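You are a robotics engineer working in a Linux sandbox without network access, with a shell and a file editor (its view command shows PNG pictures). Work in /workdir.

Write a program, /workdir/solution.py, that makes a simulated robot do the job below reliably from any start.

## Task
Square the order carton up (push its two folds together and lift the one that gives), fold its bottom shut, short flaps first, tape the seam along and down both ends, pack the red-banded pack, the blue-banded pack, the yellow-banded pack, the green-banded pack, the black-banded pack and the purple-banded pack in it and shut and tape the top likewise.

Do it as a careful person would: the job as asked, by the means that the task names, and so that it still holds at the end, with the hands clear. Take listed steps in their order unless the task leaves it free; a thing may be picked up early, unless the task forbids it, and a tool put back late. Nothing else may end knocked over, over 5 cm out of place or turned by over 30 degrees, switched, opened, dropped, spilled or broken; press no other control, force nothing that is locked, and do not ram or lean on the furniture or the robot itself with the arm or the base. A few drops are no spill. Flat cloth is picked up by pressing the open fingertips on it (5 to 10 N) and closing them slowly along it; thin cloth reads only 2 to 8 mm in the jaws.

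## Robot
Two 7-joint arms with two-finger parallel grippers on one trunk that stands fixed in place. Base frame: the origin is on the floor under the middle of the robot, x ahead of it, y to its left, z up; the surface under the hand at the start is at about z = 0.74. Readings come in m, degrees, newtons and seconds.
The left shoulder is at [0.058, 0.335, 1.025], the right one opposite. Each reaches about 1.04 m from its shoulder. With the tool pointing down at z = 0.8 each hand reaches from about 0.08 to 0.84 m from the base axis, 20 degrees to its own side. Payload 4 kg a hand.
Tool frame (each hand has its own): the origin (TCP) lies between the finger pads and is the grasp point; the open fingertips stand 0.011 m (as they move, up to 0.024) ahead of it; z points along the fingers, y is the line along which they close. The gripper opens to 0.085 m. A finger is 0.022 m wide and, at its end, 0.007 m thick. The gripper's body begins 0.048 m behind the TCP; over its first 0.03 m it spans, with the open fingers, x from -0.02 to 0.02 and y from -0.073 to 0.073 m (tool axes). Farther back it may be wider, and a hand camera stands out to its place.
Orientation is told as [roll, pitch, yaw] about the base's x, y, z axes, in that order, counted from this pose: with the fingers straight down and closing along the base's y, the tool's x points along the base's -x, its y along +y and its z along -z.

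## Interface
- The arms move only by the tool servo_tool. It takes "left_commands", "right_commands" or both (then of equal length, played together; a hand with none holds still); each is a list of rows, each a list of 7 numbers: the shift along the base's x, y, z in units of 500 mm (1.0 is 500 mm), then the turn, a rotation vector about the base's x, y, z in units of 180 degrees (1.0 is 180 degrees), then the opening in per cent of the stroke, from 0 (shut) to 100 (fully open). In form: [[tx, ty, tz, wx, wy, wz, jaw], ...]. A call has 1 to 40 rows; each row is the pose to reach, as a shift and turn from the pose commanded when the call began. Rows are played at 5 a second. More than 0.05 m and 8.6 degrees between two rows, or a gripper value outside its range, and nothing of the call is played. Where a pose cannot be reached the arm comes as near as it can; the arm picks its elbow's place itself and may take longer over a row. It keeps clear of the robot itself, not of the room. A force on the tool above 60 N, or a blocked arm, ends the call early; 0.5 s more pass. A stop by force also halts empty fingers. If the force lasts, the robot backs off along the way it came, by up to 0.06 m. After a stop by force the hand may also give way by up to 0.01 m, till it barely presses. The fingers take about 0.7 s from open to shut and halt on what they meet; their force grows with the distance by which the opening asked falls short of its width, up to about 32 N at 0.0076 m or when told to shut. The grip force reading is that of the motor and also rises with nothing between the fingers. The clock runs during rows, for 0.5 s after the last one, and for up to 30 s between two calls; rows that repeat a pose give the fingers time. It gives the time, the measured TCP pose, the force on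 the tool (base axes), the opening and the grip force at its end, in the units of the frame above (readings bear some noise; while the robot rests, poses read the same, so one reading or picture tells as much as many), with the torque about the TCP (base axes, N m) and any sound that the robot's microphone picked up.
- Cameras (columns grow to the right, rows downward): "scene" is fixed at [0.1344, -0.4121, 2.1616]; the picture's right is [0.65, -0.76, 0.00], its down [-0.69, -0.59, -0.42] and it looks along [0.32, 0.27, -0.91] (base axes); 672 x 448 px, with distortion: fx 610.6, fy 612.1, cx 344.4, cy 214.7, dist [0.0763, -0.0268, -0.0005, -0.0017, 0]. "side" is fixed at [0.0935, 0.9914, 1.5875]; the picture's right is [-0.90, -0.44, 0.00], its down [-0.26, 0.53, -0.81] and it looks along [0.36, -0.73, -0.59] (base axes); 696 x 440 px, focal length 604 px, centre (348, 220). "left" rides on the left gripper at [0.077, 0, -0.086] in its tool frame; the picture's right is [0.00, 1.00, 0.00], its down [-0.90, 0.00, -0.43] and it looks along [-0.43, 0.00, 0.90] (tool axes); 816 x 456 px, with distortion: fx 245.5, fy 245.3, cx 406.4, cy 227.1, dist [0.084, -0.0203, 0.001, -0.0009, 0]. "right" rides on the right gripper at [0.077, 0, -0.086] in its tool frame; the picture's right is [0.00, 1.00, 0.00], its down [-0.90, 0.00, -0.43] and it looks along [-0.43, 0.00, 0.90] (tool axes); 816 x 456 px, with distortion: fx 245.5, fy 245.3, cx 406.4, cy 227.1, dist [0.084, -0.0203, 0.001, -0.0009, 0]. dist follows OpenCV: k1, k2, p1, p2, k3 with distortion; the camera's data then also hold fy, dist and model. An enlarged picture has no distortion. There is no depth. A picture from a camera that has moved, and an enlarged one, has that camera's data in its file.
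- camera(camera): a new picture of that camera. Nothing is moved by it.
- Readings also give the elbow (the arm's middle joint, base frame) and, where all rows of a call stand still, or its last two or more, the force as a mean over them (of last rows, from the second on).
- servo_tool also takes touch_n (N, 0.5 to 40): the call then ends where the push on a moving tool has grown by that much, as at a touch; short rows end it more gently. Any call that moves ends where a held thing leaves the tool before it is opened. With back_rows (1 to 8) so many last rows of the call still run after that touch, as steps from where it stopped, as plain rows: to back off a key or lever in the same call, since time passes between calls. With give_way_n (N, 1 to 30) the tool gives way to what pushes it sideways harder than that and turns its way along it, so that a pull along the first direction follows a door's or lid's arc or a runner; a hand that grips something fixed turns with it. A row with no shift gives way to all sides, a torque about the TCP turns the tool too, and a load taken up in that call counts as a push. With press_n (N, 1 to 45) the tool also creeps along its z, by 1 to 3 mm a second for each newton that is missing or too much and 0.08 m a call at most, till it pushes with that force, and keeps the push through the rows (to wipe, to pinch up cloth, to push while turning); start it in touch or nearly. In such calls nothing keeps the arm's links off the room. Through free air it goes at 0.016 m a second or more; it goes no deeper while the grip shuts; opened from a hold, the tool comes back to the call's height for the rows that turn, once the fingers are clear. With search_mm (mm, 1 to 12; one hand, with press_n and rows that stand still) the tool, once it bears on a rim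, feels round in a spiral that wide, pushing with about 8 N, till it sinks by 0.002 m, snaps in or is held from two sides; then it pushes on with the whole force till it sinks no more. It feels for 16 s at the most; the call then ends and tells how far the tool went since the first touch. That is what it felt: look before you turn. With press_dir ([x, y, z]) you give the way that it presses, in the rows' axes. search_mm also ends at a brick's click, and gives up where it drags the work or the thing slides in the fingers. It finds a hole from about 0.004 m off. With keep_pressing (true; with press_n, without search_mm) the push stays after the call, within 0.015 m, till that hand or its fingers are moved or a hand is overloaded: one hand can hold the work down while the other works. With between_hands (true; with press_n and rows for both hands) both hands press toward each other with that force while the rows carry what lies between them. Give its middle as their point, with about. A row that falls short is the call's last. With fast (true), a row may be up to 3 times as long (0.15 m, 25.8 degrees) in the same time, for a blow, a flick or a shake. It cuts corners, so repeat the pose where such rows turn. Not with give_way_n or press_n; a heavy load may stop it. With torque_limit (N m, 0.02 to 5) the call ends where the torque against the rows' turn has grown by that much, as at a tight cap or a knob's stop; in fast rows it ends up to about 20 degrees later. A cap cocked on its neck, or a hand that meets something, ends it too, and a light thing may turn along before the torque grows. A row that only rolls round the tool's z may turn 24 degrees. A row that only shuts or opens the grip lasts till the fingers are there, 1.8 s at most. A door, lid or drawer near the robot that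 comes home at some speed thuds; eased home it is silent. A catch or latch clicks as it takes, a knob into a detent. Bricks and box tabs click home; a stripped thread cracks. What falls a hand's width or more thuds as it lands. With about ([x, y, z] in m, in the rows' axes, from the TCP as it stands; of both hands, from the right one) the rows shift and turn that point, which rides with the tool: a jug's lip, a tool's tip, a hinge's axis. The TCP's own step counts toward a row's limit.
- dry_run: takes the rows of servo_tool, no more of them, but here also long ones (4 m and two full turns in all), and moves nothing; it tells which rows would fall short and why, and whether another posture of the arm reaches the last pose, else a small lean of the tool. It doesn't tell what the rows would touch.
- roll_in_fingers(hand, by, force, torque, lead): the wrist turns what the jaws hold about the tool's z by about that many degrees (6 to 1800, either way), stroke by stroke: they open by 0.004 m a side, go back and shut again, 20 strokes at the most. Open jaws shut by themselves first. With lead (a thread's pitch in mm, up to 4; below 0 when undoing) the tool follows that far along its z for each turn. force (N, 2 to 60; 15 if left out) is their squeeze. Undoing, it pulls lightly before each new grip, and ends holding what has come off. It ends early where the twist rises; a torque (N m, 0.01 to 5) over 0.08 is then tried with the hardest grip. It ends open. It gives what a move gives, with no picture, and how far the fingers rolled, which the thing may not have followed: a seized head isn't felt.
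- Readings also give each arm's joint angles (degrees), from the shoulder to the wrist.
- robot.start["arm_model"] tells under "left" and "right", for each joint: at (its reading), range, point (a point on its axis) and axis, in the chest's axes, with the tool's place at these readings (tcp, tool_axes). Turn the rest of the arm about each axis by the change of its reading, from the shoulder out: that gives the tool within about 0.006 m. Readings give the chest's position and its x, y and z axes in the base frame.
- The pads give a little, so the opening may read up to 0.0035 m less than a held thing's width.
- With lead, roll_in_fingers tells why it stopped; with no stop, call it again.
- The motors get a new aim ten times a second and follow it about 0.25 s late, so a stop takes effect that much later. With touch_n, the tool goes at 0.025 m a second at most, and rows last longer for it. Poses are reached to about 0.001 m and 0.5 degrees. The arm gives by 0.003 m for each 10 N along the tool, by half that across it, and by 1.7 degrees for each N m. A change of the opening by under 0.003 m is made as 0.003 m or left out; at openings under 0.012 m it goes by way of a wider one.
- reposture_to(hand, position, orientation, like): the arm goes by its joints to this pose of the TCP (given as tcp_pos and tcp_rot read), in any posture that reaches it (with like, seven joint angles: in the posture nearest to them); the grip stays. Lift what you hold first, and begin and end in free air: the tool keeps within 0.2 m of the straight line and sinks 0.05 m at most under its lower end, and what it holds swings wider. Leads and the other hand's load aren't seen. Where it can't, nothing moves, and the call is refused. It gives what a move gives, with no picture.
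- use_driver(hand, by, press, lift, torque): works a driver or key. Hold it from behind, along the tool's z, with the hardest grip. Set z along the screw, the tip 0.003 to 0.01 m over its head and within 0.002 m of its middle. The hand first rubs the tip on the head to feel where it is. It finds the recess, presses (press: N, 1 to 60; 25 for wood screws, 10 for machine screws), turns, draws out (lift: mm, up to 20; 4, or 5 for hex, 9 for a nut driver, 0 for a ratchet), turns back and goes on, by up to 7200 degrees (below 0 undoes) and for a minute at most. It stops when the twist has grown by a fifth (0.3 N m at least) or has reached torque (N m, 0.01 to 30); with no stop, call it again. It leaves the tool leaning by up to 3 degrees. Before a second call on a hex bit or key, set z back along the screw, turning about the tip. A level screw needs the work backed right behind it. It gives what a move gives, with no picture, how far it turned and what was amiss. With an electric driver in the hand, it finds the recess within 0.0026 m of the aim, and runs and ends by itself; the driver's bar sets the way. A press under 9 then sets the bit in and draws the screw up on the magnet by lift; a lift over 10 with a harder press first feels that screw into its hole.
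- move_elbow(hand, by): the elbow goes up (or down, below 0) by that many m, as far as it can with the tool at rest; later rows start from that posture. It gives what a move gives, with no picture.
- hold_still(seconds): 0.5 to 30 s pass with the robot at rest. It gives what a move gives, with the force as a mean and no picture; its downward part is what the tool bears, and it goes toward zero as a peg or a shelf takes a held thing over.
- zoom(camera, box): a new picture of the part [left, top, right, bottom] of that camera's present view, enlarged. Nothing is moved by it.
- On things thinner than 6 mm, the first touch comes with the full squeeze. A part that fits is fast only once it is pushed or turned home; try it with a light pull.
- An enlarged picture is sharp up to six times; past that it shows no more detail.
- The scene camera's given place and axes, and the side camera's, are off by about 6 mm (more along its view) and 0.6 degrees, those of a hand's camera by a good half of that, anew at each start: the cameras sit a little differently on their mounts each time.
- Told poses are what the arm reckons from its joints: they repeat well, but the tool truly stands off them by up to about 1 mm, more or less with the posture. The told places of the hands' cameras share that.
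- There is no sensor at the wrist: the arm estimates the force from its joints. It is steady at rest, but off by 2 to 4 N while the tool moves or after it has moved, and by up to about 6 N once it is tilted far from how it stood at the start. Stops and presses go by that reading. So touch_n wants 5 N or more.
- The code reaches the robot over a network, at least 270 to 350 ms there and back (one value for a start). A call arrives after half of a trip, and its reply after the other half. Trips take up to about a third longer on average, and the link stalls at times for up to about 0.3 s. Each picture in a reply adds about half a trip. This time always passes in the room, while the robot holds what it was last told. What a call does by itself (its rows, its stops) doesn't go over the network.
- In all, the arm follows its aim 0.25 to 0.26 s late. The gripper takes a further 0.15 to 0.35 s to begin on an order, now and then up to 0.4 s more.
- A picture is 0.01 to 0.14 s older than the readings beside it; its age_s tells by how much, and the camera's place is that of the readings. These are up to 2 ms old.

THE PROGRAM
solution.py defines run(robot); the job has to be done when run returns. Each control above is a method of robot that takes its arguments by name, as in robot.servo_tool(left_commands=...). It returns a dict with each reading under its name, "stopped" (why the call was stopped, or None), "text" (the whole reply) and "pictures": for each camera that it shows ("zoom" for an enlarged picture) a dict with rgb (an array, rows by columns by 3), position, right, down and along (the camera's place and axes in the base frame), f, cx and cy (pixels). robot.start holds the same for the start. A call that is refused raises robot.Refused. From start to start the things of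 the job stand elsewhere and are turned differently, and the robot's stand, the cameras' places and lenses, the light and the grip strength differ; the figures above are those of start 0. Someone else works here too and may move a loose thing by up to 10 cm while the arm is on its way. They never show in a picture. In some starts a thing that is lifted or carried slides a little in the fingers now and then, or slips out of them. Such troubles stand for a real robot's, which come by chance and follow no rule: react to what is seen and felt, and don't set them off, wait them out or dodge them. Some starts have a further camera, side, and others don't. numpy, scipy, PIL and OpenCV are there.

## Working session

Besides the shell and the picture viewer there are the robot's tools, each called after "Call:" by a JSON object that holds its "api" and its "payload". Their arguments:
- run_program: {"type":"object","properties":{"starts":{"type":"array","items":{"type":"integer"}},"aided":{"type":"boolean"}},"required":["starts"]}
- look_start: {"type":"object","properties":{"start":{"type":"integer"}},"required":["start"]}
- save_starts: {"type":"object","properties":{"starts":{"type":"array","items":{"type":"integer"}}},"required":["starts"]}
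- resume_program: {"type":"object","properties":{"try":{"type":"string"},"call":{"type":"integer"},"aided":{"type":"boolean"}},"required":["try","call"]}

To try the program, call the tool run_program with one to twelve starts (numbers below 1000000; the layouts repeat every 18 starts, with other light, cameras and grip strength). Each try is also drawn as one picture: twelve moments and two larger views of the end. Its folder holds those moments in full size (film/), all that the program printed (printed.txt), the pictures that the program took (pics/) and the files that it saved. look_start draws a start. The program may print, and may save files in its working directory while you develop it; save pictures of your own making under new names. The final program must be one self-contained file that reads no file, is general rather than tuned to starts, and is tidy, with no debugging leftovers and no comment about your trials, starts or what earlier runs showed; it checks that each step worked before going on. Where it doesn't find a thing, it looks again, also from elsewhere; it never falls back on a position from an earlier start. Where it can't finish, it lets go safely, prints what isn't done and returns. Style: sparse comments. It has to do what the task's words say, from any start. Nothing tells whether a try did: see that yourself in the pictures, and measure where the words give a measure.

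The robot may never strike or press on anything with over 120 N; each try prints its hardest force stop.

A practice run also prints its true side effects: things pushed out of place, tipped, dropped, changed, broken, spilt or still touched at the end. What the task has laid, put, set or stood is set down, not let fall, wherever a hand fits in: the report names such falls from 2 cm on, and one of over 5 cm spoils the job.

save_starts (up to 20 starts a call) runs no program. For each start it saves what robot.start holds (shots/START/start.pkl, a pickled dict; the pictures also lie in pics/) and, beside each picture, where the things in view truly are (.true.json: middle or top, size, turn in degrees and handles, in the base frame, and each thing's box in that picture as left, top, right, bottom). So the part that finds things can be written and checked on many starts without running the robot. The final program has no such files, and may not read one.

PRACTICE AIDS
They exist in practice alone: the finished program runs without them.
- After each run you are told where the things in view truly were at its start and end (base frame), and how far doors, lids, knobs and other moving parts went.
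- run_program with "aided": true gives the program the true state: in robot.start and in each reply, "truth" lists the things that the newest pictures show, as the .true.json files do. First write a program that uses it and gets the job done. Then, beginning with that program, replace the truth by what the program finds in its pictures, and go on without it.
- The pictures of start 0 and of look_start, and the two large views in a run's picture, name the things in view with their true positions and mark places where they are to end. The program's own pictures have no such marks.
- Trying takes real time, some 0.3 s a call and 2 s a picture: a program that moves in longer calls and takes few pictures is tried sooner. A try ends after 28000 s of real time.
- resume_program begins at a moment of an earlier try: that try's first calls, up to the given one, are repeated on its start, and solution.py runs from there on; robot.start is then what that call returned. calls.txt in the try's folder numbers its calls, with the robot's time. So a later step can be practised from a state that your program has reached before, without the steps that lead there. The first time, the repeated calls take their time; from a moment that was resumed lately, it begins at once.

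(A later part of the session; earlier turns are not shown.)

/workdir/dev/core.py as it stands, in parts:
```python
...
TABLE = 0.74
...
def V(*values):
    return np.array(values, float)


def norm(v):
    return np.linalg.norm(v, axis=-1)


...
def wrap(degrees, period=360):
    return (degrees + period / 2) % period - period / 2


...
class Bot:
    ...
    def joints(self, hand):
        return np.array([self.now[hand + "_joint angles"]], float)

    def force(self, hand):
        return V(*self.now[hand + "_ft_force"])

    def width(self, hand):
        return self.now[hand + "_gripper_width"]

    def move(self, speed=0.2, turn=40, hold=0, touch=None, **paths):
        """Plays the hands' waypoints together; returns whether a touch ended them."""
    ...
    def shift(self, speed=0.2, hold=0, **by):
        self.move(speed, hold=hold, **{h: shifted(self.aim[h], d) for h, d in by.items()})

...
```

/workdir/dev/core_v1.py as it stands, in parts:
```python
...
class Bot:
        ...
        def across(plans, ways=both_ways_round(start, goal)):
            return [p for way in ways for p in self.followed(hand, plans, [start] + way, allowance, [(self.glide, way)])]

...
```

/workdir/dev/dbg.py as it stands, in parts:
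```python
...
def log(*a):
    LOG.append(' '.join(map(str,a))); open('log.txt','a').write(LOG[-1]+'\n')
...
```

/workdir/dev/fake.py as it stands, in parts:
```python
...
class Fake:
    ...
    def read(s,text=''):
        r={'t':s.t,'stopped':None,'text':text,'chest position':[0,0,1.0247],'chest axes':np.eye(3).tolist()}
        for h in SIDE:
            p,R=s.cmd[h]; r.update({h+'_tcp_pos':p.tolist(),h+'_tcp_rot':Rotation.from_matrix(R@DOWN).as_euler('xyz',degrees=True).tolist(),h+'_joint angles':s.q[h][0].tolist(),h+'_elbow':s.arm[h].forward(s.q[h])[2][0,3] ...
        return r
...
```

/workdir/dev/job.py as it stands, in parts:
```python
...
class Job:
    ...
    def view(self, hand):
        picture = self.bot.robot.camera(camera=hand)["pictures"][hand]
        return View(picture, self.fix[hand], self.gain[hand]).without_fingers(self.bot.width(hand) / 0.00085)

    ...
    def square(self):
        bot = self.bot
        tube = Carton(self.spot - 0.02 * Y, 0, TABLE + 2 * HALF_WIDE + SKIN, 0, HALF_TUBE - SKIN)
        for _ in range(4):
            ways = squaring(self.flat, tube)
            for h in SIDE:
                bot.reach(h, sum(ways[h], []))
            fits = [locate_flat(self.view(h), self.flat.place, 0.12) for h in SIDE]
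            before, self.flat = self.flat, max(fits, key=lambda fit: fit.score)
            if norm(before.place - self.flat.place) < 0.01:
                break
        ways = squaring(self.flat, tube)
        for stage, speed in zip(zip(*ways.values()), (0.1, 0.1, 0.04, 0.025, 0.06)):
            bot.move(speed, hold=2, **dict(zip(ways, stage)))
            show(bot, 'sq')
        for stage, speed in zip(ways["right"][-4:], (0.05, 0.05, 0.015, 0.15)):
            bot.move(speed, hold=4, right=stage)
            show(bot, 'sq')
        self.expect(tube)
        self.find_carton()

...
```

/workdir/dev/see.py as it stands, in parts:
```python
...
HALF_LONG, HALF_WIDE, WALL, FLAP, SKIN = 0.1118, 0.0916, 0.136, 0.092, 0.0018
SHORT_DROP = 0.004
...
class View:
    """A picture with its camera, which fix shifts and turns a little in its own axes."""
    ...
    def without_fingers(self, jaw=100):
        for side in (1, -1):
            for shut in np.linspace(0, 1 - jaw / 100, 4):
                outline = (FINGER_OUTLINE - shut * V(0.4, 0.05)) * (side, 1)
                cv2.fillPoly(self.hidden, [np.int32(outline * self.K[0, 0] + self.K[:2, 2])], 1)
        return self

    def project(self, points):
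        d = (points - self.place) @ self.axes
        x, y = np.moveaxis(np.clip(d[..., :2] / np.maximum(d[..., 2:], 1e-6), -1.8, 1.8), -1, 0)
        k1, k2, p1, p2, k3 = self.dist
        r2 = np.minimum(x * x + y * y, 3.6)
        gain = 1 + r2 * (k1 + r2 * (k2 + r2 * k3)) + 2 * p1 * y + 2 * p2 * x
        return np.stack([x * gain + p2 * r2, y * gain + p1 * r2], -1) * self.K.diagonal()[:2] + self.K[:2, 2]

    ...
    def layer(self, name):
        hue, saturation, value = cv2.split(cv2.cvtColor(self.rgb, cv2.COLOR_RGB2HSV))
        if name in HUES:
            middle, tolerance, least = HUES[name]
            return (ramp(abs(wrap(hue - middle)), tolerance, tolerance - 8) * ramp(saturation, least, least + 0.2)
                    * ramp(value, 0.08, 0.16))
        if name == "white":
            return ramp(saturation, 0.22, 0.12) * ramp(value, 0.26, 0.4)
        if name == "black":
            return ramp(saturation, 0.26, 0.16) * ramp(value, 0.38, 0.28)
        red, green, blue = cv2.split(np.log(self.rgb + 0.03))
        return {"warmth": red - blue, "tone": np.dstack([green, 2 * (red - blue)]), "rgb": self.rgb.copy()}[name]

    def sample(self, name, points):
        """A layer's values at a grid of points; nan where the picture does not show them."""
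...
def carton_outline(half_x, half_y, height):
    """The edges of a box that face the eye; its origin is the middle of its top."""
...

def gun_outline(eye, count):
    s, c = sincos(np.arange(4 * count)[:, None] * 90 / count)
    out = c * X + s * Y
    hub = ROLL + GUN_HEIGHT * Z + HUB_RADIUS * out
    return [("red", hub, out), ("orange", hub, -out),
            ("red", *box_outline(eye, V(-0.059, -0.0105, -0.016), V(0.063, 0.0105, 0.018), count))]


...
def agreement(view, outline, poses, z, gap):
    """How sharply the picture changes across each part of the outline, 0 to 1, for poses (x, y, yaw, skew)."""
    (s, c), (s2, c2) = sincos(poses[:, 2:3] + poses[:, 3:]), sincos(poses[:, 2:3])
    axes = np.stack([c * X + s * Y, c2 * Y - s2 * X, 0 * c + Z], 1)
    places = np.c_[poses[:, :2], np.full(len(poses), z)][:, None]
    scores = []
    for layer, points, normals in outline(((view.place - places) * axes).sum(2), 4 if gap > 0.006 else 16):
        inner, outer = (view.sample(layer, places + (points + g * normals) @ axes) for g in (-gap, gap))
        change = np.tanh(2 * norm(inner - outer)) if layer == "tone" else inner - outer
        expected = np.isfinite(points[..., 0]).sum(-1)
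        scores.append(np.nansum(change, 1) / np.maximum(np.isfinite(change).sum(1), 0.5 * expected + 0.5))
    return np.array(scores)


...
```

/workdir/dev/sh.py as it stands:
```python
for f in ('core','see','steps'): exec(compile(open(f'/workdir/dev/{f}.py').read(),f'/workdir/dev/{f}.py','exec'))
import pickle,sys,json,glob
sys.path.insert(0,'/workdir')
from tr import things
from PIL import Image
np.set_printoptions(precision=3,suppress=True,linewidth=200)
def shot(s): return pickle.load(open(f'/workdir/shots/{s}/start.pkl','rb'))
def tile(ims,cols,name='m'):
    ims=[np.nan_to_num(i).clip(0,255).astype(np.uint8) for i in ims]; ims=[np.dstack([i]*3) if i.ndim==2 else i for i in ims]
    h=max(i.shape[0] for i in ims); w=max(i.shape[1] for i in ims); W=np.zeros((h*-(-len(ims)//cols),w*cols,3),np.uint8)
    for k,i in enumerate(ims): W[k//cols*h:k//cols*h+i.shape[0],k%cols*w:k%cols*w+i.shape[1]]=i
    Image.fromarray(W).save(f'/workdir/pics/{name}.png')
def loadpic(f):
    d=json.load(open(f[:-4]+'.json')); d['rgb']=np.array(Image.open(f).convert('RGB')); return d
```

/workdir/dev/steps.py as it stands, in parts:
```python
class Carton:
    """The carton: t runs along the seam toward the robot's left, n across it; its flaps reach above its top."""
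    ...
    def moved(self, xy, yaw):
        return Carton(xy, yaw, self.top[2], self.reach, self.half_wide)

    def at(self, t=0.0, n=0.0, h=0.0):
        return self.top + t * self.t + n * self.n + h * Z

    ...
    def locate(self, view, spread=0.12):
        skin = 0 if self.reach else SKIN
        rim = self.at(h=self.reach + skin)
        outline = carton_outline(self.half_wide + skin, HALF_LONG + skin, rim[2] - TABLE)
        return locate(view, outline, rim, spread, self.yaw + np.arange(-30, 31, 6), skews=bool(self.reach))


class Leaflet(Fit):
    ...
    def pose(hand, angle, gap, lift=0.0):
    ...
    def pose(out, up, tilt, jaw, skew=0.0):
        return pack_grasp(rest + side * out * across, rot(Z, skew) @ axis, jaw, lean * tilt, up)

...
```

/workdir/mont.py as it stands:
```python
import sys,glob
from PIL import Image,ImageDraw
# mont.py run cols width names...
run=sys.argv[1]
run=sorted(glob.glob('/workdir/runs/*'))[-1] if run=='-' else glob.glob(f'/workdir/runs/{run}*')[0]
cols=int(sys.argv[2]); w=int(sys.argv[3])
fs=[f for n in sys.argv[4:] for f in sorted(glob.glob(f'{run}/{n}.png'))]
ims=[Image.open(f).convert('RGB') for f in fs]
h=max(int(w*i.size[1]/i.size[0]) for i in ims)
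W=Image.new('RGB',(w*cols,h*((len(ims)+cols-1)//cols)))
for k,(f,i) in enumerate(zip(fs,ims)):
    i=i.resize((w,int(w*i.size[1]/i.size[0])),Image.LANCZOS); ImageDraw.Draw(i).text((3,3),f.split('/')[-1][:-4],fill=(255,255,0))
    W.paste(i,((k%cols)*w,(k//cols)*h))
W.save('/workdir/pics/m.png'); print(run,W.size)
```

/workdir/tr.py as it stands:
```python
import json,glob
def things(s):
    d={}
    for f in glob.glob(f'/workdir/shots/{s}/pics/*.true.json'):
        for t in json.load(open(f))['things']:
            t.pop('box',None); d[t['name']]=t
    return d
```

```bash
cd /workdir && cat >> dev/sh.py <<'E'
def vload(run,n):
    f=glob.glob(f'/workdir/runs/{run}*')[0]+'/v%03d'%n; d=pickle.load(open(f+'.pkl','rb')); p=dict(d['pic']); p['rgb']=np.array(Image.open(f+'.png').convert('RGB'))
    v=View(p,d['fix'],d['gain']).without_fingers(d['jaw']); v.raw=p['rgb']; v.d=d; v.T=d['truth']
    v.c=None
    if d['carton']: v.c=Carton((0,0),0,0); vars(v.c).update(d['carton'])
    return v
def true_carton(v):
    g=v.T['order carton']; m=(V(*g['centre'])+v.T['order carton back wall']['centre'])/2
    return v.c.moved(m,v.c.yaw+wrap(g['yaw']+90-v.c.yaw,180))
def draw(im,v,P,col,r=1):
    for u in v.project(np.asarray(P).reshape(-1,3)):
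        if np.isfinite(u).all(): cv2.circle(im,tuple(int(round(x)) for x in u),r,col,-1)
    return im
E
python3 mont.py 050 2 700 v039 v055 v063 v071
```

```text
/workdir/runs/050_start0 (1400, 782)
```

View /workdir/pics/m.png

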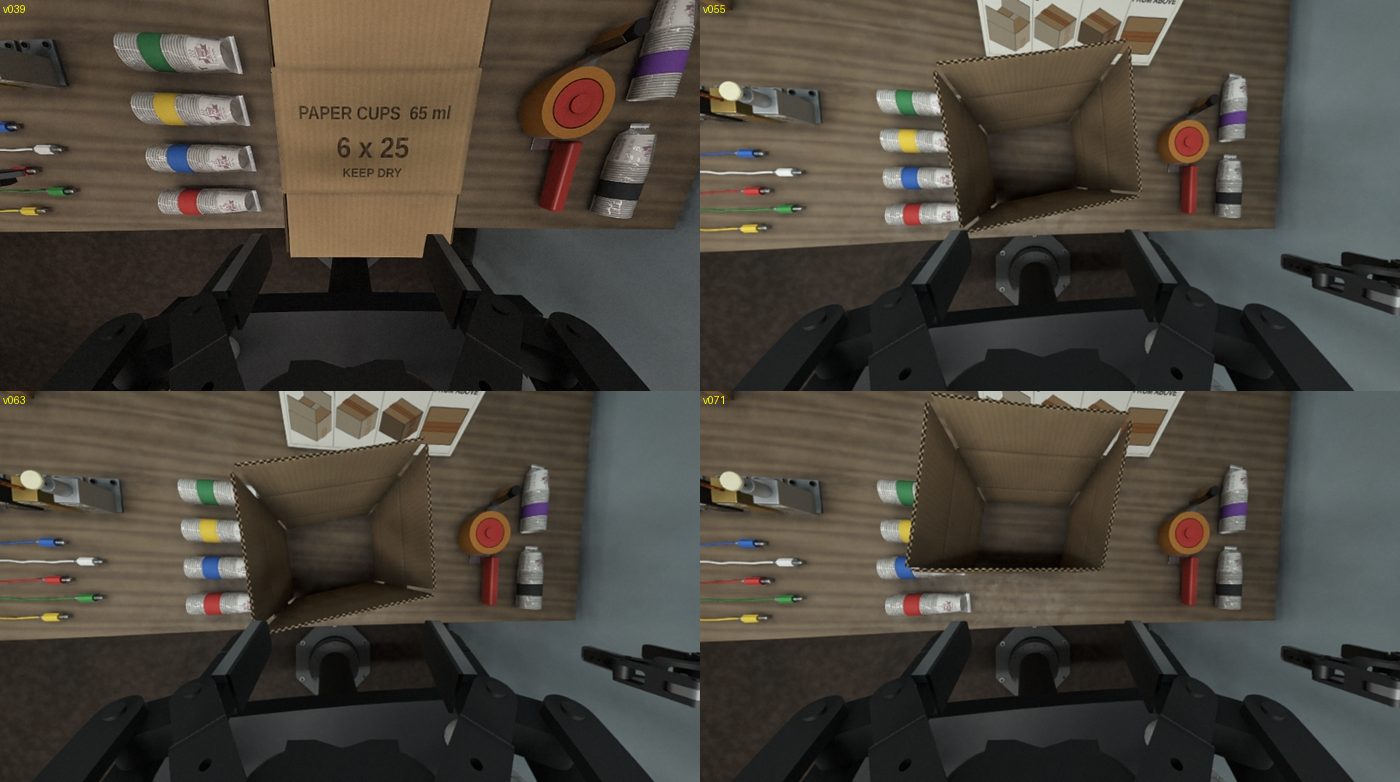

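```bash
cd /workdir && cat > /tmp/a.py <<'E'
exec(open('/workdir/dev/sh.py').read())
ims=[]
for n in (55,71):
    v=vload('050',n); g=np.log(v.rgb[...,1]+0.03)
    e=np.sqrt(np.maximum(cv2.cornerMinEigenVal(g,3),0))
    print(np.percentile(e,[50,90,99,99.9]))
    c=true_carton(v); P=np.array([c.at(s*HALF_LONG,a*HALF_WIDE,FLAP-SHORT_DROP) for s in (1,-1) for a in np.linspace(-.9,.9,30)]+[c.at(a*HALF_LONG,s*HALF_WIDE,FLAP) for s in (1,-1) for a in np.linspace(-.9,.9,30)])
    v.maps['e']=e; print(np.percentile(v.sample('e',P[None]).reshape(4,-1),[10,50,90],axis=1))
    crop=lambda i:cv2.resize(i[:300,200:600],None,fx=1.7,fy=1.7)
    ims+=[crop(v.raw),crop(e*255/0.06)]
tile(ims,2)
E
python3 /tmp/a.py
```

```text
[0.008 0.028 0.14  0.243]
[[0.015 0.028 0.02  0.13 ]
 [0.112 0.089 0.064 0.148]
 [0.19  0.156 0.14  0.188]]
[0.009 0.028 0.149 0.26 ]
[[0.005 0.005   nan 0.05 ]
 [0.011 0.013   nan 0.105]
 [0.147 0.105   nan 0.151]]
```

View /workdir/pics/m.png

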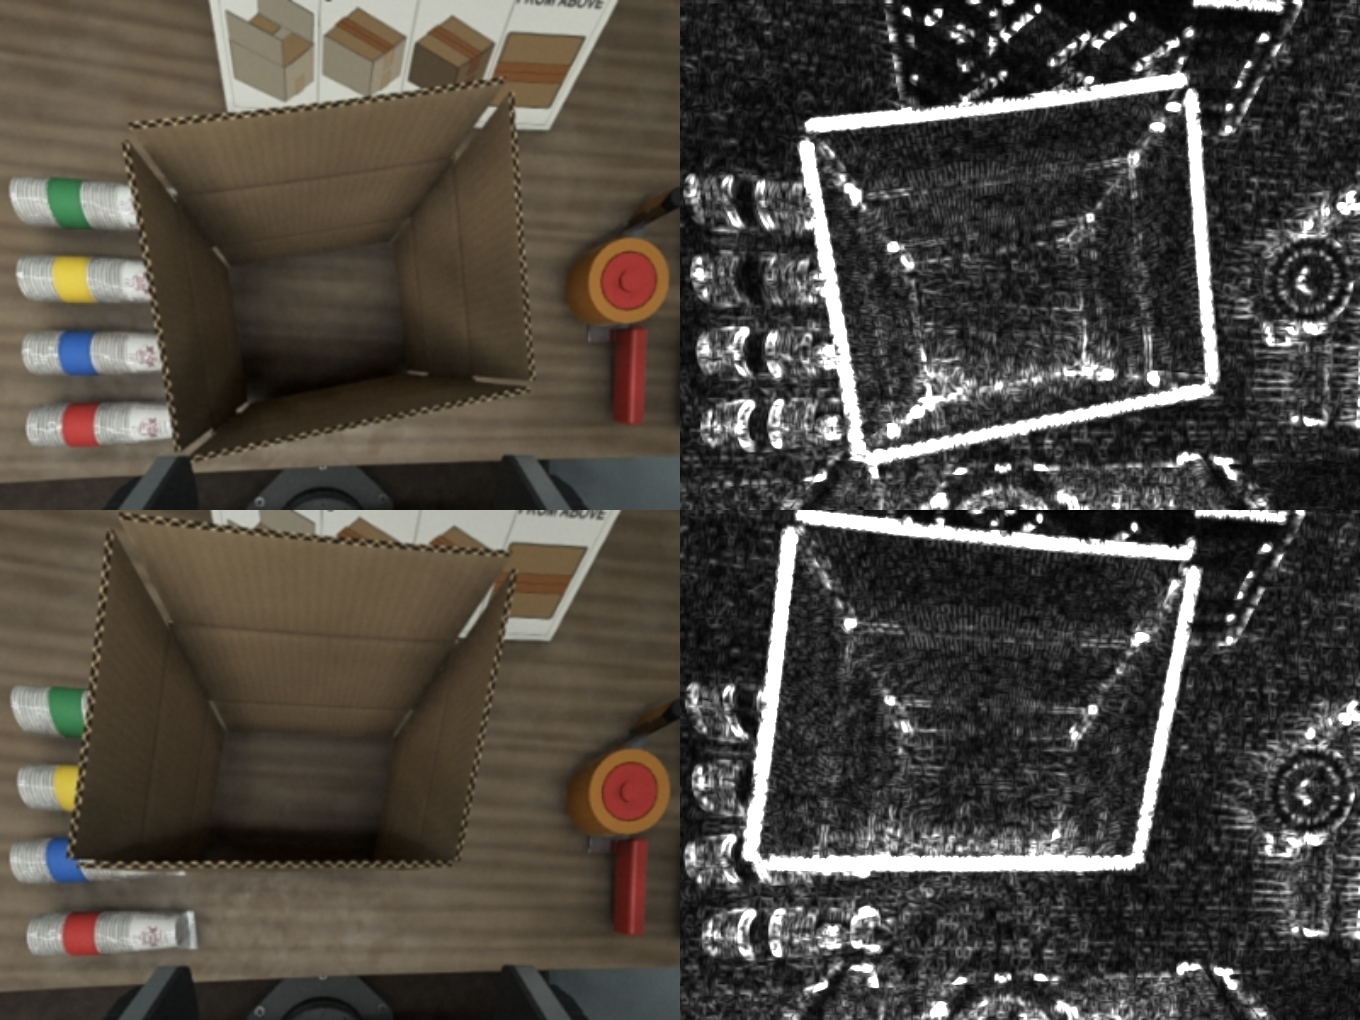

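```bash
cd /workdir && python3 - <<'E'
p='dev/see.py'; s=open(p).read()
s=s.replace("""        red, green, blue = cv2.split(np.log(self.rgb + 0.03))
""","""        red, green, blue = cv2.split(np.log(self.rgb + 0.03))
        if name == "flutes":
            return np.tanh(10 * cv2.GaussianBlur(np.sqrt(abs(cv2.cornerMinEigenVal(green, 3))), (0, 0), 1))
""")
s=s.replace('''def gun_outline(eye, count):''','''def rim_outline(eye, count):
    """The cut edges of the four upright flaps, which show the board's flutes."""
    steps = np.linspace(-0.85, 0.85, 2 * count)[:, None]
    return [edge for sign in (1, -1) for edge in (("flutes", sign * HALF_WIDE * X + steps * HALF_LONG * Y, X),
                                                  ("flutes", V(0, sign * HALF_LONG, -SHORT_DROP) + steps * HALF_WIDE * X, Y))]


def gun_outline(eye, count):''')
s=s.replace("""        inner, outer = (view.sample(layer, places + (points + g * normals) @ axes) for g in (-gap, gap))
        change = np.tanh(2 * norm(inner - outer)) if layer == "tone" else inner - outer
""","""        def across(offset):
            return view.sample(layer, places + (points + offset * normals) @ axes)

        if layer == "flutes":
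            line = np.max([across(f * gap) * (1 - 0.6 * abs(f)) for f in (-0.8, -0.4, 0, 0.4, 0.8)], 0)
            change = line - np.minimum(across(-0.015), across(0.015))
        else:
            change = across(-gap) - across(gap)
            change = np.tanh(2 * norm(change)) if layer == "tone" else change
""")
open(p,'w').write(s)
p='dev/steps.py'; s=open(p).read()
s=s.replace("""        skin = 0 if self.reach else SKIN
        rim = self.at(h=self.reach + skin)
        outline = carton_outline(self.half_wide + skin, HALF_LONG + skin, rim[2] - TABLE)
        return locate(view, outline, rim, spread, self.yaw + np.arange(-30, 31, 6), skews=bool(self.reach))
""","""        yaws = self.yaw + np.arange(-30, 31, 6)
        if self.reach:
            return locate(view, rim_outline, self.at(h=FLAP), spread, yaws, skews=True)
        outline = carton_outline(self.half_wide + SKIN, HALF_LONG + SKIN, self.top[2] + SKIN - TABLE)
        return locate(view, outline, self.at(h=SKIN), spread, yaws)
""")
open(p,'w').write(s)
E
cat > /tmp/a.py <<'E'
exec(open('/workdir/dev/sh.py').read())
import time
for n in (55,63,71):
    v=vload('050',n); c=true_carton(v); t=time.time(); f=c.moved(c.top+0.03,c.yaw+10).locate(v); print(f,1000*(f.place-c.top)[:2],f.yaw-c.yaw,v.T['order carton left wall']['now'],time.time()-t)
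E
python3 /tmp/a.py; ./mk2 050 2
```

```text
Fit(place=array([0.582, 0.03 , 1.059]), yaw=np.float64(10.620000000000001), skew=np.float64(-4.18), score=np.float64(0.7603238947775173)) [-1.6  -0.72] 0.620000000000001 86.4 0.45144033432006836
Fit(place=array([0.571, 0.037, 1.059]), yaw=np.float64(11.780000000000001), skew=np.float64(-6.46), score=np.float64(0.7844287943177752)) [-2.28 -0.36] 0.7800000000000011 84.1 0.4380757808685303
Fit(place=array([0.622, 0.057, 1.059]), yaw=np.float64(-0.9), skew=np.float64(-10.199999999999996), score=np.float64(0.7324687964988477)) [-0.86 -0.48] -0.9 79.6 0.4340837001800537
== 2 stand it bottom up #39 t113
```

```bash
cd /workdir && python3 - <<'E'
p='dev/job.py'; s=open(p).read()
s=s.replace("""        for stage, speed in zip(ways["right"][-4:], (0.05, 0.05, 0.015, 0.15)):
            bot.move(speed, hold=4, right=stage)
""","""        for stage, speed, hold in zip(ways["right"][-4:], (0.05, 0.05, 0.015, 0.15), (35, 3, 3, 0)):
            bot.move(speed, hold=hold, right=stage)
""")
open(p,'w').write(s)
E
./mk2 050 1
```

```text
== 1 square the carton #18 t49
```

Call:
{"api": "resume_program", "payload": {"try": "047_start0", "call": 18, "aided": true}}

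```text
start 0: the program ran to its end; ended at 323 s after 81 calls; force stops 0; side effects: order carton back bottom is still touched; order carton front bottom is still touched; picture: runs/051_start0/film.png
truly, at the start (base frame, m): order carton middle [0.595, 0.02, 0.742], turned -90.0 degrees; red-banded pack middle [0.457, 0.276, 0.765], turned 0.0 degrees; order carton inside top [0.533, 0.02, 0.833], turned -90.0 degrees; blue-banded pack middle [0.542, 0.276, 0.765], turned 0.0 degrees; yellow-banded pack middle [0.627, 0.276, 0.765], turned 0.0 degrees; green-banded pack middle [0.712, 0.276, 0.765], turned 0.0 degrees; black-banded pack middle [0.515, -0.51, 0.765], turned 90.0 degrees; purple-banded pack middle [0.725, -0.51, 0.765], turned 90.0 degrees; order carton back bottom flap middle [0.481, -0.16, 0.752], turned to 0.0 degrees (shut 90.0, open 0.0); order carton back wall middle [0.595, -0.16, 0.752], turned to 178.0 degrees (shut 90.0, open 0.0); red tape gun middle [0.594, -0.374, 0.769], turned 0.0 degrees; order carton left bottom flap middle [0.485, 0.04, 0.749], turned to 0.0 degrees (shut 90.0, open 0.0); order carton left wall middle [0.595, 0.04, 0.749], turned to 2.0 degrees (shut 90.0, open 0.0); order carton front bottom flap middle [0.481, 0.02, 0.742], turned to 0.0 degrees (shut 90.0, open 0.0); order carton back top flap middle [0.709, -0.16, 0.752], turned to 0.0 degrees (shut 90.0, open 0.0); order carton left top flap middle [0.705, 0.04, 0.749], turned to 0.0 degrees (shut 90.0, open 0.0)
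truly, at the end (base frame, m): order carton middle [0.528, -0.035, 0.899], turned -40.0 degrees; red-banded pack middle [0.457, 0.276, 0.765], turned 0.0 degrees; order carton inside top [0.587, 0.035, 0.961], turned -40.0 degrees; blue-banded pack middle [0.542, 0.276, 0.765], turned 0.0 degrees; yellow-banded pack middle [0.627, 0.276, 0.765], turned 0.0 degrees; green-banded pack middle [0.712, 0.276, 0.765], turned 0.0 degrees; black-banded pack middle [0.544, -0.627, 0.766], turned -72.0 degrees; purple-banded pack middle [0.725, -0.51, 0.765], turned 90.0 degrees; order carton left bottom flap middle [0.537, 0.076, 0.963], turned to 89.7 degrees (shut 90.0, open 0.0); order carton left wall middle [0.503, 0.106, 0.899], turned to 88.7 degrees (shut 90.0, open 0.0); order carton front bottom flap middle [0.558, 0.0, 0.969], turned to 88.0 degrees (shut 90.0, open 0.0); order carton back bottom flap middle [0.62, 0.068, 0.968], turned to 88.6 degrees (shut 90.0, open 0.0); order carton right bottom flap middle [0.64, -0.008, 0.963], turned to 89.7 degrees (shut 90.0, open 0.0); order carton back wall middle [0.649, 0.103, 0.899], turned to 91.3 degrees (shut 90.0, open 0.0); order carton left top flap middle [0.503, 0.106, 0.789], turned to -0.0 degrees (shut 90.0, open 0.0); order carton right wall middle [0.675, -0.038, 0.899], turned to 88.7 degrees (shut 90.0, open 0.0)
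truly, parts that move: order carton back bottom flap turns from 90 (shut) to 0 (open) degrees: 0 at the start, 0 to 90.3 on the way, 88.6 at the end; order carton back wall turns from 90 (shut) to 0 (open) degrees: 178 at the start, 45 to 178 on the way, 91.3 at the end; order carton left bottom flap turns from 90 (shut) to 0 (open) degrees: 0 at the start, -0.2 to 99.3 on the way, 89.7 at the end; order carton left wall turns from 90 (shut) to 0 (open) degrees: 2 at the start, 2 to 135 on the way, 88.7 at the end; order carton front bottom flap turns from 90 (shut) to 0 (open) degrees: 0 at the start, 0 to 90.5 on the way, 88 at the end; order carton back top flap turns from 90 (shut) to 0 (open) degrees: 0 at the start, 0 to 1.8 on the way, 1.8 at the end; order carton left top flap turns from 90 (shut) to 0 (open) degrees: 0 at the start, 0 to 0 on the way, -0 at the end; order carton front top flap turns from 90 (shut) to 0 (open) degrees: 0 at the start, -1.1 to 0.3 on the way, 0.3 at the end
1@18 2@40 3@64 4@80
TROUBLE the right hand lost its load [('tape', 1116), ('move', 251), ('check_loads', 291)]
```

```bash
cd /workdir; cat runs/051*/log.txt | grep -v "^  elbow\|^sq\|see #.. flat" | cut -c1-160
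```

```text
== 1 square the carton #18 t49
  #35 servo ['stopped in row 4 (right hand): the held thing left the tool; the commanded pose is now the measured one']
   see #40 locate [0.586 0.011] -0/0.0 (76) err [1.  5.5] 0.8
  C  #40 [0.523, 0.003, 0.833] -91.0 0 lw=92
== 2 stand it bottom up #40 t119
turned #51  | l [582 168 941] F[ 3.3  5.2 -1.4] w52 | r [ 630 -101  940] F[ 0.6 -5.4 -0.1] w52
   see #56 locate [0.586 0.03 ] 11/-2.3 (75) err [-1.4 -0.2] 0.7
  C  #56 [0.586, 0.033, 0.961] -80.0 90 lw=88
pinch #59  | l [ 564  140 1043] F[ 2.4 -2.   0.9] w4 | r [ 421 -340 1060] F[-1.3  0.3 -0.3] w85
   see #64 locate [0.585 0.032] 49/-0.4 (77) err [-1.5 -0.6] 0.7
  C  #64 [0.587, 0.032, 0.961] -42.0 90 lw=90
== 3 fold the bottom #64 t193
  swing left [ 59  13  29  69   0  78 -33] off 2
short #71  | l [537  76 977] F[3.  0.  1.6] w69 | r [645  19 978] F[-1.8  0.4  4.3] w0
near #76  | l [607  57 972] F[ 1.  -2.4  5.4] w77 | r [556  -1 988] F[-0.3  0.7 10.8] w69
far #78  | l [598  59 993] F[ 5.5 -0.3  1.2] w0 | r [555  -2 988] F[-3.3 -1.7 11.6] w70
  #79 servo ['stopped in row 5 (right hand): the held thing left the tool; the commanded pose is now the measured one']
== 4 tape the bottom #80 t258
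  swing left [-56  21 -74  94  20  80 -21] off 3
astride #88  | l [519  86 985] F[ 0.9 -0.2 18.3] w79 | r [ 468 -100 1087] F[ 0.1  1.9 -0.4] w68
   see #89 locate [0.591 0.033] 49/0.0 (83) err [ 2.4 -0.6] -0.7
  C  #89 [0.587, 0.035, 0.961] -40.0 90 bbf=90 btf=2 fbf=90 lbf=90 lw=89 rbf=90
   see #92 gun [ 0.498 -0.392] 0/0.0 (63) err [-1.6 -0.2] 0.1
  swing right [  19   28   43  138 -130   38  -42] off 1
  #98 servo ['heard: thud', 'stopped in row 11 (right hand): the held thing left the tool; the commanded pose is now the measured one']
TROUBLE the right hand lost its load [('tape', 1116), ('move', 251), ('check_loads', 291)]
```

```bash
cd /workdir && ls runs/051*/film runs/051*/v09*png; tail -8 runs/051*/calls.txt; python3 -c "
import json;L=json.load(open('runs/051_start0/joints.json'))
for q in L[-9:]: print(q['right'])"; python3 mont.py 051 2 600 'v092' 'v09[3-9]' 'film/*11*' 'film/*end*' 
```

```text
runs/051_start0/v092.png
runs/051_start0/v097.png

runs/051_start0/film:
00_46s.png
01_60s.png
02_81s.png
03_101s.png
04_119s.png
05_136s.png
06_171s.png
07_191s.png
08_218s.png
09_248s.png
10_299s.png
11_323s.png
92 299.6 s camera
93 309.9 s reposture_to
94 311.5 s servo_tool
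95 313.6 s servo_tool
96 315.7 s servo_tool
97 316.1 s camera
98 320.6 s servo_tool
99 322.5 s hold_still
[-33.0, 23.6, -32.6, 105.1, 16.2, 45.7, -6.4]
[-33.0, 23.6, -32.6, 105.1, 16.2, 45.7, -6.4]
[19.1, 28.3, 43.2, 137.6, -130.0, 37.5, -42.4]
[19.2, 28.3, 43.2, 137.6, -130.1, 37.4, -42.4]
[15.8, 55.3, 40.4, 139.7, -146.7, 63.3, -33.8]
[15.9, 55.3, 40.4, 139.8, -146.9, 63.3, -33.8]
[15.9, 55.3, 40.4, 139.8, -146.9, 63.3, -33.8]
[17.4, 12.3, 27.7, 123.6, -83.2, 10.8, -93.7]
[17.3, 12.3, 27.7, 123.6, -83.2, 10.8, -93.7]
/workdir/runs/051_start0 (1200, 750)
```

View /workdir/pics/m.png

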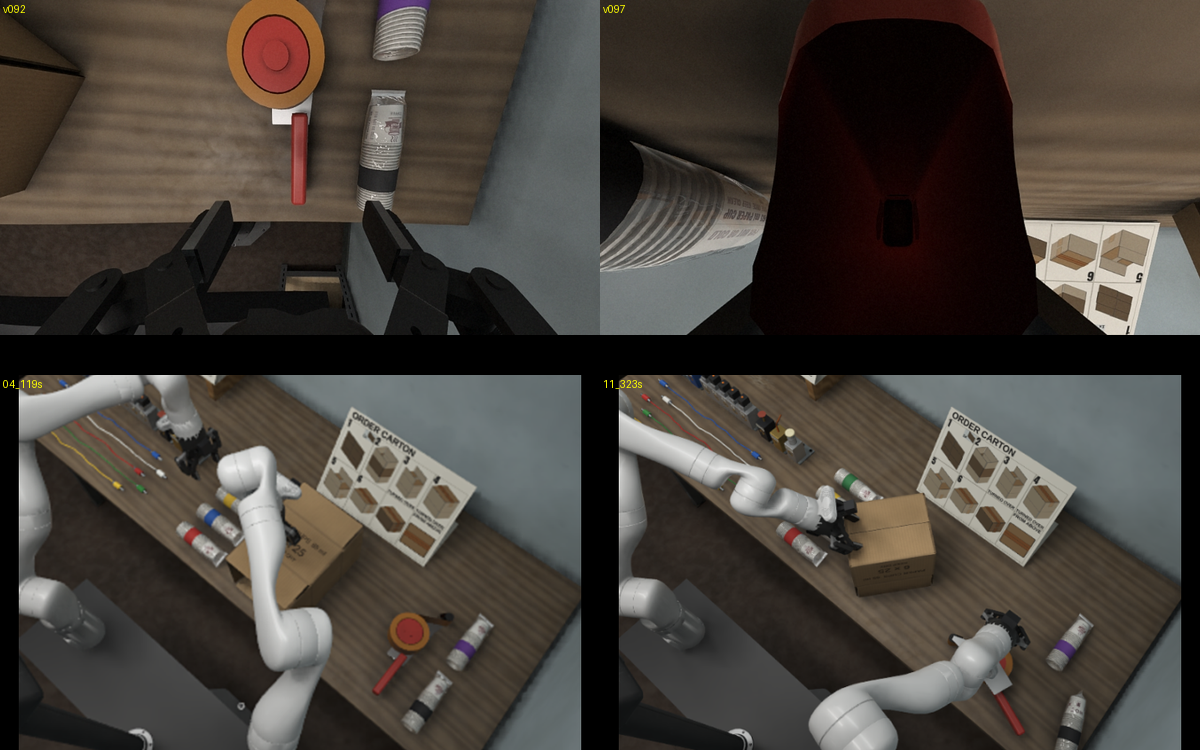

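```bash
cd /workdir && cat > dev/x.py <<'E'
def exp(j,first):
    b=j.bot; b.aim['right']=(*b.pose('right'),0)
    def st(t):
        b.robot.camera(camera='right'); g=b.robot.truth['red tape gun']; p,R=b.pose('right')
        log(t,(1000*R.T@(V(*g['handles'][0])-p)).round(),g['yaw'],g['tilt'],b.width('right'),b.now['right_gripper_force'],b.force('right'),b.now['right_torque'],b.joints('right')[0].round())
    st('start')
    for d in (0.02*Z,0.04*Z,0.04*Z)+(V(0.01,0.0075,0.03),)*4:
        b.shift(0.12,hold=2,right=d); st('up')
E
./mk2 051 4
```

```text
== 4 tape the bottom #80 t258
```

Call:
{"api": "resume_program", "payload": {"try": "051_start0", "call": 97, "aided": true}}

```text
start 0: the program ran to its end; ended at 334 s after 15 calls; force stops 0; side effects: order carton back bottom is still touched; order carton front bottom is still touched; order gun is still touched; picture: runs/052_start0/film.png
truly, at the start (base frame, m): order carton middle [0.595, 0.02, 0.742], turned -90.0 degrees; red-banded pack middle [0.457, 0.276, 0.765], turned 0.0 degrees; order carton inside top [0.533, 0.02, 0.833], turned -90.0 degrees; blue-banded pack middle [0.542, 0.276, 0.765], turned 0.0 degrees; yellow-banded pack middle [0.627, 0.276, 0.765], turned 0.0 degrees; green-banded pack middle [0.712, 0.276, 0.765], turned 0.0 degrees; black-banded pack middle [0.515, -0.51, 0.765], turned 90.0 degrees; purple-banded pack middle [0.725, -0.51, 0.765], turned 90.0 degrees; order carton back bottom flap middle [0.481, -0.16, 0.752], turned to 0.0 degrees (shut 90.0, open 0.0); order carton back wall middle [0.595, -0.16, 0.752], turned to 178.0 degrees (shut 90.0, open 0.0); red tape gun middle [0.594, -0.374, 0.769], turned 0.0 degrees; order carton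 left bottom flap middle [0.485, 0.04, 0.749], turned to 0.0 degrees (shut 90.0, open 0.0); order carton left wall middle [0.595, 0.04, 0.749], turned to 2.0 degrees (shut 90.0, open 0.0); order carton front bottom flap middle [0.481, 0.02, 0.742], turned to 0.0 degrees (shut 90.0, open 0.0); order carton back top flap middle [0.709, -0.16, 0.752], turned to 0.0 degrees (shut 90.0, open 0.0); order carton left top flap middle [0.705, 0.04, 0.749], turned to 0.0 degrees (shut 90.0, open 0.0)
truly, at the end (base frame, m): order carton middle [0.528, -0.035, 0.899], turned -40.0 degrees; red-banded pack middle [0.457, 0.276, 0.765], turned 0.0 degrees; order carton inside top [0.587, 0.035, 0.961], turned -40.0 degrees; blue-banded pack middle [0.542, 0.276, 0.765], turned 0.0 degrees; yellow-banded pack middle [0.627, 0.276, 0.765], turned 0.0 degrees; green-banded pack middle [0.712, 0.276, 0.765], turned 0.0 degrees; black-banded pack middle [0.515, -0.51, 0.765], turned 90.0 degrees; purple-banded pack middle [0.725, -0.51, 0.765], turned 90.0 degrees; order carton left bottom flap middle [0.537, 0.076, 0.963], turned to 90.0 degrees (shut 90.0, open 0.0); red tape gun middle [0.635, -0.346, 0.986], turned 0.0 degrees; order carton left wall middle [0.503, 0.106, 0.899], turned to 88.7 degrees (shut 90.0, open 0.0); order carton front bottom flap middle [0.558, 0.0, 0.967], turned to 90.3 degrees (shut 90.0, open 0.0); order carton back bottom flap middle [0.62, 0.068, 0.967], turned to 90.3 degrees (shut 90.0, open 0.0); order carton right bottom flap middle [0.64, -0.008, 0.963], turned to 90.0 degrees (shut 90.0, open 0.0); order carton back wall middle [0.649, 0.103, 0.899], turned to 91.3 degrees (shut 90.0, open 0.0); order carton left top flap middle [0.503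, 0.106, 0.789], turned to -0.0 degrees (shut 90.0, open 0.0)
truly, parts that move: order carton back bottom flap turns from 90 (shut) to 0 (open) degrees: 0 at the start, 0 to 90.3 on the way, 90.3 at the end; order carton back wall turns from 90 (shut) to 0 (open) degrees: 178 at the start, 45 to 178 on the way, 91.3 at the end; order carton left bottom flap turns from 90 (shut) to 0 (open) degrees: 0 at the start, -0.2 to 99.3 on the way, 90 at the end; order carton left wall turns from 90 (shut) to 0 (open) degrees: 2 at the start, 2 to 135 on the way, 88.7 at the end; order carton front bottom flap turns from 90 (shut) to 0 (open) degrees: 0 at the start, 0 to 90.5 on the way, 90.3 at the end; order carton back top flap turns from 90 (shut) to 0 (open) degrees: 0 at the start, 0 to 1.8 on the way, 0.5 at the end; order carton left top flap turns from 90 (shut) to 0 (open) degrees: 0 at the start, 0 to 0 on the way, -0 at the end; order carton front top flap turns from 90 (shut) to 0 (open) degrees: 0 at the start, -1.2 to 1.2 on the way, 1.2 at the end
```

```bash
cd /workdir; cat runs/052*/log.txt | cut -c1-200
```

```text
start [ 33.  -1. -28.] 0.0 0 0.0221 31.3 [-2.6  0.3  0.3] [0.07, -0.21, 0.27] [  16.   55.   40.  140. -147.   63.  -34.]
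up [ 31.  -1. -29.] 0.0 3 0.0221 31.9 [-0.9  0.4 -4.9] [0.07, 0.02, 0.05] [  17.   51.   42.  140. -145.   60.  -35.]
up [ 30.  -1. -29.] 0.0 3 0.0221 32.0 [-0.9 -2.3 -3.2] [0.16, 0.48, 0.3] [  18.   42.   43.  140. -139.   52.  -37.]
up [ 30.  -1. -29.] 0.0 3 0.0221 31.7 [-1.8  0.8 -4.2] [-0.11, 0.08, 0.05] [  20.   33.   44.  139. -133.   43.  -40.]
up [ 30.  -1. -30.] 0.0 3 0.0221 31.9 [-0.4  0.3 -3.4] [0.15, 0.37, 0.05] [  22.   27.   43.  136. -129.   33.  -46.]
up [ 30.   0. -30.] 0.0 4 0.0221 32.2 [-1.9 -0.6 -4.2] [0.09, 0.17, 0.23] [  22.   21.   40.  132. -123.   25.  -53.]
up [ 30.  -0. -29.] 0.0 3 0.0221 31.9 [-1.9 -1.2 -4.2] [0.09, 0.14, 0.18] [  20.   16.   34.  128. -112.   16.  -64.]
up [ 30.  -1. -30.] 0.0 4 0.0221 32.4 [-2.2 -0.3 -3.6] [0.01, 0.2, 0.09] [ 17.  13.  28. 124. -86.  11. -91.]
```

```bash
cd /workdir && : > dev/x.py; ./mk2 051 4
```

```text
== 4 tape the bottom #80 t258
```

Call:
{"api": "resume_program", "payload": {"try": "051_start0", "call": 80, "aided": true}}

```text
start 0: the program ran to its end; ended at 1039 s after 249 calls; force stops 0; side effects: none; picture: runs/053_start0/film.png
truly, at the start (base frame, m): order carton middle [0.595, 0.02, 0.742], turned -90.0 degrees; red-banded pack middle [0.457, 0.276, 0.765], turned 0.0 degrees; order carton inside top [0.533, 0.02, 0.833], turned -90.0 degrees; blue-banded pack middle [0.542, 0.276, 0.765], turned 0.0 degrees; yellow-banded pack middle [0.627, 0.276, 0.765], turned 0.0 degrees; green-banded pack middle [0.712, 0.276, 0.765], turned 0.0 degrees; black-banded pack middle [0.515, -0.51, 0.765], turned 90.0 degrees; purple-banded pack middle [0.725, -0.51, 0.765], turned 90.0 degrees; order carton back bottom flap middle [0.481, -0.16, 0.752], turned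 to 0.0 degrees (shut 90.0, open 0.0); order carton back wall middle [0.595, -0.16, 0.752], turned to 178.0 degrees (shut 90.0, open 0.0); red tape gun middle [0.594, -0.374, 0.769], turned 0.0 degrees; order carton left bottom flap middle [0.485, 0.04, 0.749], turned to 0.0 degrees (shut 90.0, open 0.0); order carton left wall middle [0.595, 0.04, 0.749], turned to 2.0 degrees (shut 90.0, open 0.0); order carton front bottom flap middle [0.481, 0.02, 0.742], turned to 0.0 degrees (shut 90.0, open 0.0); order carton back top flap middle [0.709, -0.16, 0.752], turned to 0.0 degrees (shut 90.0, open 0.0); order carton left top flap middle [0.705, 0.04, 0.749], turned to 0.0 degrees (shut 90.0, open 0.0)
truly, at the end (base frame, m): order carton middle [0.533, -0.044, 0.81], turned 150.0 degrees; red-banded pack middle [0.608, 0.086, 0.772], turned 60.0 degrees; order carton inside top [0.58, 0.035, 0.748], turned 150.0 degrees; blue-banded pack middle [0.547, -0.021, 0.771], turned 33.0 degrees; yellow-banded pack middle [0.577, 0.036, 0.772], turned -119.0 degrees; green-banded pack middle [0.507, 0.074, 0.812], turned -14.0 degrees; black-banded pack middle [0.647, -0.002, 0.822], turned 166.0 degrees; purple-banded pack middle [0.581, 0.032, 0.821], turned 153.0 degrees; order carton right top flap middle [0.522, 0.07, 0.875], turned to 88.6 degrees (shut 90.0, open 0.0); order carton back top flap middle [0.605, 0.085, 0.906], turned to 52.7 degrees (shut 90.0, open 0.0); order carton right wall middle [0.482, 0.093, 0.81], turned to 88.7 degrees (shut 90.0, open 0.0); red tape gun middle [0.618, -0.376, 0.769], turned 0.0 degrees; order carton front top flap middle [0.552, -0.013, 0.906], turned to 52.6 degrees (shut 90.0, open 0.0); green hose plug middle [0.475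, 0.567, 0.748], turned -180.0 degrees; order carton back wall middle [0.623, 0.116, 0.81], turned to 91.3 degrees (shut 90.0, open 0.0); white hose plug middle [0.555, 0.562, 0.748], turned -180.0 degrees
truly, parts that move: order carton back bottom flap turns from 90 (shut) to 0 (open) degrees: 0 at the start, 0 to 90.3 on the way, 90 at the end; order carton back wall turns from 90 (shut) to 0 (open) degrees: 178 at the start, 45 to 178 on the way, 91.3 at the end; order carton left bottom flap turns from 90 (shut) to 0 (open) degrees: 0 at the start, -0.2 to 99.3 on the way, 89.7 at the end; order carton left wall turns from 90 (shut) to 0 (open) degrees: 2 at the start, 2 to 135 on the way, 88.7 at the end; order carton front bottom flap turns from 90 (shut) to 0 (open) degrees: 0 at the start, 0 to 90.5 on the way, 90 at the end; order carton back top flap turns from 90 (shut) to 0 (open) degrees: 0 at the start, 0 to 90.3 on the way, 52.7 at the end; order carton left top flap turns from 90 (shut) to 0 (open) degrees: 0 at the start, 0 to 101 on the way, 88.6 at the end; order carton front top flap turns from 90 (shut) to 0 (open) degrees: 0 at the start, -1.2 to 90.3 on the way, 52.6 at the end
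4@80 5@126 6@157 7@175 8@194 9@211 10@229 11@247 12@264 13@280 14@326
```

```bash
cd /workdir; cat runs/053*/log.txt | grep -v "^  elbow\|^sq\|see #.. flat" | sed 's/; the commanded pose is now the measured one//' | cut -c1-140
```

```text
== 4 tape the bottom #80 t258
  swing left [-56  21 -74  94  20  80 -20] off 3
astride #88  | l [519  87 985] F[ 3.   1.4 16.5] w80 | r [ 468 -100 1087] F[0.  1.7 0. ] w68
   see #89 locate [0.59  0.034] 50/0.0 (83) err [ 0.3 -0.6] 0.1
  C  #89 [0.588, 0.036, 0.961] -40.0 90 bbf=90 btf=1 fbf=90 ftf=1 lbf=90 lw=89 rbf=90
   see #92 gun [ 0.498 -0.392] 0/0.0 (63) err [-1.5  0. ] 0.1
  swing right [  19   28   43  138 -130   37  -42] off 1
  swing right [ -4  36 -26  47 -15  64  39] off 0
stick #106 rip | l [519  87 984] F[ 1.3  2.  16. ] w80 | r [ 710  -70 1093] F[ 3.8 -2.5 -4. ] w22
mid #107 rip, rip, rip, rip | l [519  87 984] F[ 1.8  1.3 15.9] w80 | r [ 574   45 1176] F[ 1.4 -0.5  4.6] w22
far #113 rip, rip, rip, rip, rip | l [591 137 990] F[ 2.1  1.2 12. ] w0 | r [ 393  196 1037] F[-0.6  0.7  9.2] w37
cut #114  | l [591 137 990] F[ 2.   1.  12.1] w0 | r [ 435  160 1082] F[1.  1.2 7.5] w40
  #115 servo ['heard: snap']
  swing right [ -9  66 -53  24   2 103  24] off 2
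== 5 turn it upright #126 t426
turned #135  | l [656 140 919] F[ 3.3  6.  -2.4] w52 | r [636 -91 916] F[-2.3 -3.6  1.1] w52
turned #145  | l [651 140 875] F[ 1.5  7.1 -2.8] w52 | r [632 -91 874] F[ 0.  -3.8  0.1] w52
   see #149 locate [0.585 0.029] 85/1.0 (74) err [-1.8 -1. ] -0.1
  C  #149 [0.588, 0.03, 0.748] 175.0 90 bbf=90 btf=1 fbf=90 lbf=90 lw=89 rbf=90
pinch #152  | l [473  39 954] F[ 2.1 -0.9  2. ] w4 | r [ 420 -341 1060] F[-0.7  1.6  0.8] w85
   see #157 locate [0.584 0.028] 56/1.0 (73) err [-1.1 -1.7] 0.3
  C  #157 [0.587, 0.028, 0.748] 146.0 90 bbf=90 btf=1 fbf=90 lbf=90 lw=89 rbf=90
== 6 pack the red-banded pack #157 t523
   see #160 red [0.458 0.276] -90/0.0 (54) err [ 0.7 -0.1] 0.0
   held #165 red-b [13. -1.  7.] 90
   held #167 red-b [14. -1.  6.] 90
   see #175 locate [0.585 0.03 ] 56/-0.8 (74) err [-1.5 -1.6] 0.3
  C  #175 [0.588, 0.031, 0.748] 146.0 90 bbf=90 btf=1 fbf=90 lbf=90 lw=89 rbf=90
== 7 pack the blue-banded pack #175 t567
   see #178 blue [0.542 0.276] -89/0.0 (69) err [0.  0.3] 0.5
   held #183 blue- [13. -1.  6.] 90
   held #186 blue- [14.  0.  5.] 91
   see #194 locate [0.583 0.027] 55/-0.6 (74) err [-1.6 -0.8] 0.2
  C  #194 [0.586, 0.026, 0.748] 145.0 90 bbf=90 btf=1 fbf=90 lbf=90 lw=89 rbf=90
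== 8 pack the yellow-banded pack #194 t625
   see #197 yellow [0.626 0.276] -89/0.0 (86) err [-0.7 -0.1] 0.7
   held #202 yello [14. -1.  6.] 90
   held #204 yello [14.  1.  6.] 90
   see #211 locate [0.582 0.026] 55/0.2 (75) err [-1.3 -1.2] 0.1
  C  #211 [0.585, 0.026, 0.748] 145.0 90 bbf=90 btf=1 fbf=90 lbf=90 lw=89 rbf=90
== 9 pack the green-banded pack #211 t670
   see #214 green [0.711 0.276] -89/0.0 (70) err [-1.   0.2] 1.1
   held #219 green [15. -0.  6.] 90
   held #221 green [14.  0.  6.] 90
   see #229 locate [0.582 0.026] 55/-1.0 (75) err [-1.2 -1. ] 0.4
  C  #229 [0.585, 0.026, 0.748] 145.0 90 bbf=90 btf=1 fbf=90 lbf=90 lw=89 rbf=90
== 10 pack the black-banded pack #229 t717
   see #232 black [ 0.517 -0.508] -1/0.0 (63) err [1.7 1.9] -1.4
   held #237 black [11.  1.  6.] 90
   held #239 black [11. -0. 10.] 90
   see #247 locate [0.584 0.026] 55/1.1 (83) err [ 0.3 -0.9] 0.6
  C  #247 [0.585, 0.025, 0.748] 144.0 90 bbf=90 btf=1 fbf=90 ftf=-1 lbf=90 lw=89 rbf=90
== 11 pack the purple-banded pack #247 t762
   see #250 purple [ 0.726 -0.507] -2/0.0 (59) err [1.1 2.5] -1.6
   held #255 purpl [12.  1. 12.] 90
   held #257 purpl [12.  0. 12.] 90
   see #264 locate [0.584 0.025] 55/0.7 (83) err [ 0.3 -1.1] 0.7
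  C  #264 [0.585, 0.025, 0.748] 144.0 90 bbf=90 btf=1 fbf=90 ftf=-1 lbf=90 lw=89 rbf=90
== 12 fold the top #264 t802
  swing left [-50  16 -62  94  14  78 -13] off 3
  swing left [  12    1  -12  122  -16   24 -156] off 0
short #273  | l [530  63 888] F[ 2.  -0.6  3.8] w69 | r [644  20 889] F[-1.  -0.4  6. ] w0
near #277  | l [604  52 884] F[ 3.2 -2.1  3.5] w76 | r [558 -11 899] F[-2.2  1.6 11.1] w68
far #279  | l [595  53 904] F[4.8 0.4 1.3] w0 | r [558 -11 899] F[-2.5  1.5 10.8] w68
== 13 tape the top #280 t870
astride #284  | l [512  74 895] F[ 2.5  1.8 18.2] w79 | r [ 482 -118  998] F[0. 2. 0.] w68
   see #285 locate [0.567 0.044] 58/0.0 (65) err [-6.7  8.8] 1.0
  C  #285 [0.576, 0.035, 0.748] 147.0 90 bbf=90 btf=90 fbf=90 ftf=90 lbf=90 ltf=90 lw=89 rbf=90 rtf=90
   see #287 gun [ 0.514 -0.394] 0/0.0 (64) err [-1.3  0.1] 0.2
  swing right [  28   34   56  135 -123   44  -53] off 1
  swing right [ -4  40 -27  58 -20  55  52] off 0
stick #304  | l [512  74 895] F[ 2.1  1.8 18.5] w80 | r [ 704  -46 1005] F[ 8.1 -4.2 -4.1] w22
mid #305  | l [512  74 895] F[ 2.7  1.7 17.3] w79 | r [ 552   52 1086] F[-0.9 -1.8  3.2] w22
far #311  | l [555 147 901] F[ 0.5  1.9 14.4] w0 | r [348 180 951] F[-3.4  2.4 13.4] w36
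cut #312  | l [555 147 901] F[ 1.2  1.5 14.8] w0 | r [ 385  159 1009] F[-13.1  11.4  26.6] w40
== 14 put the tape gun back #326 t1024
  swing right [-56  21 -75  94  20  80 -21] off 2
```

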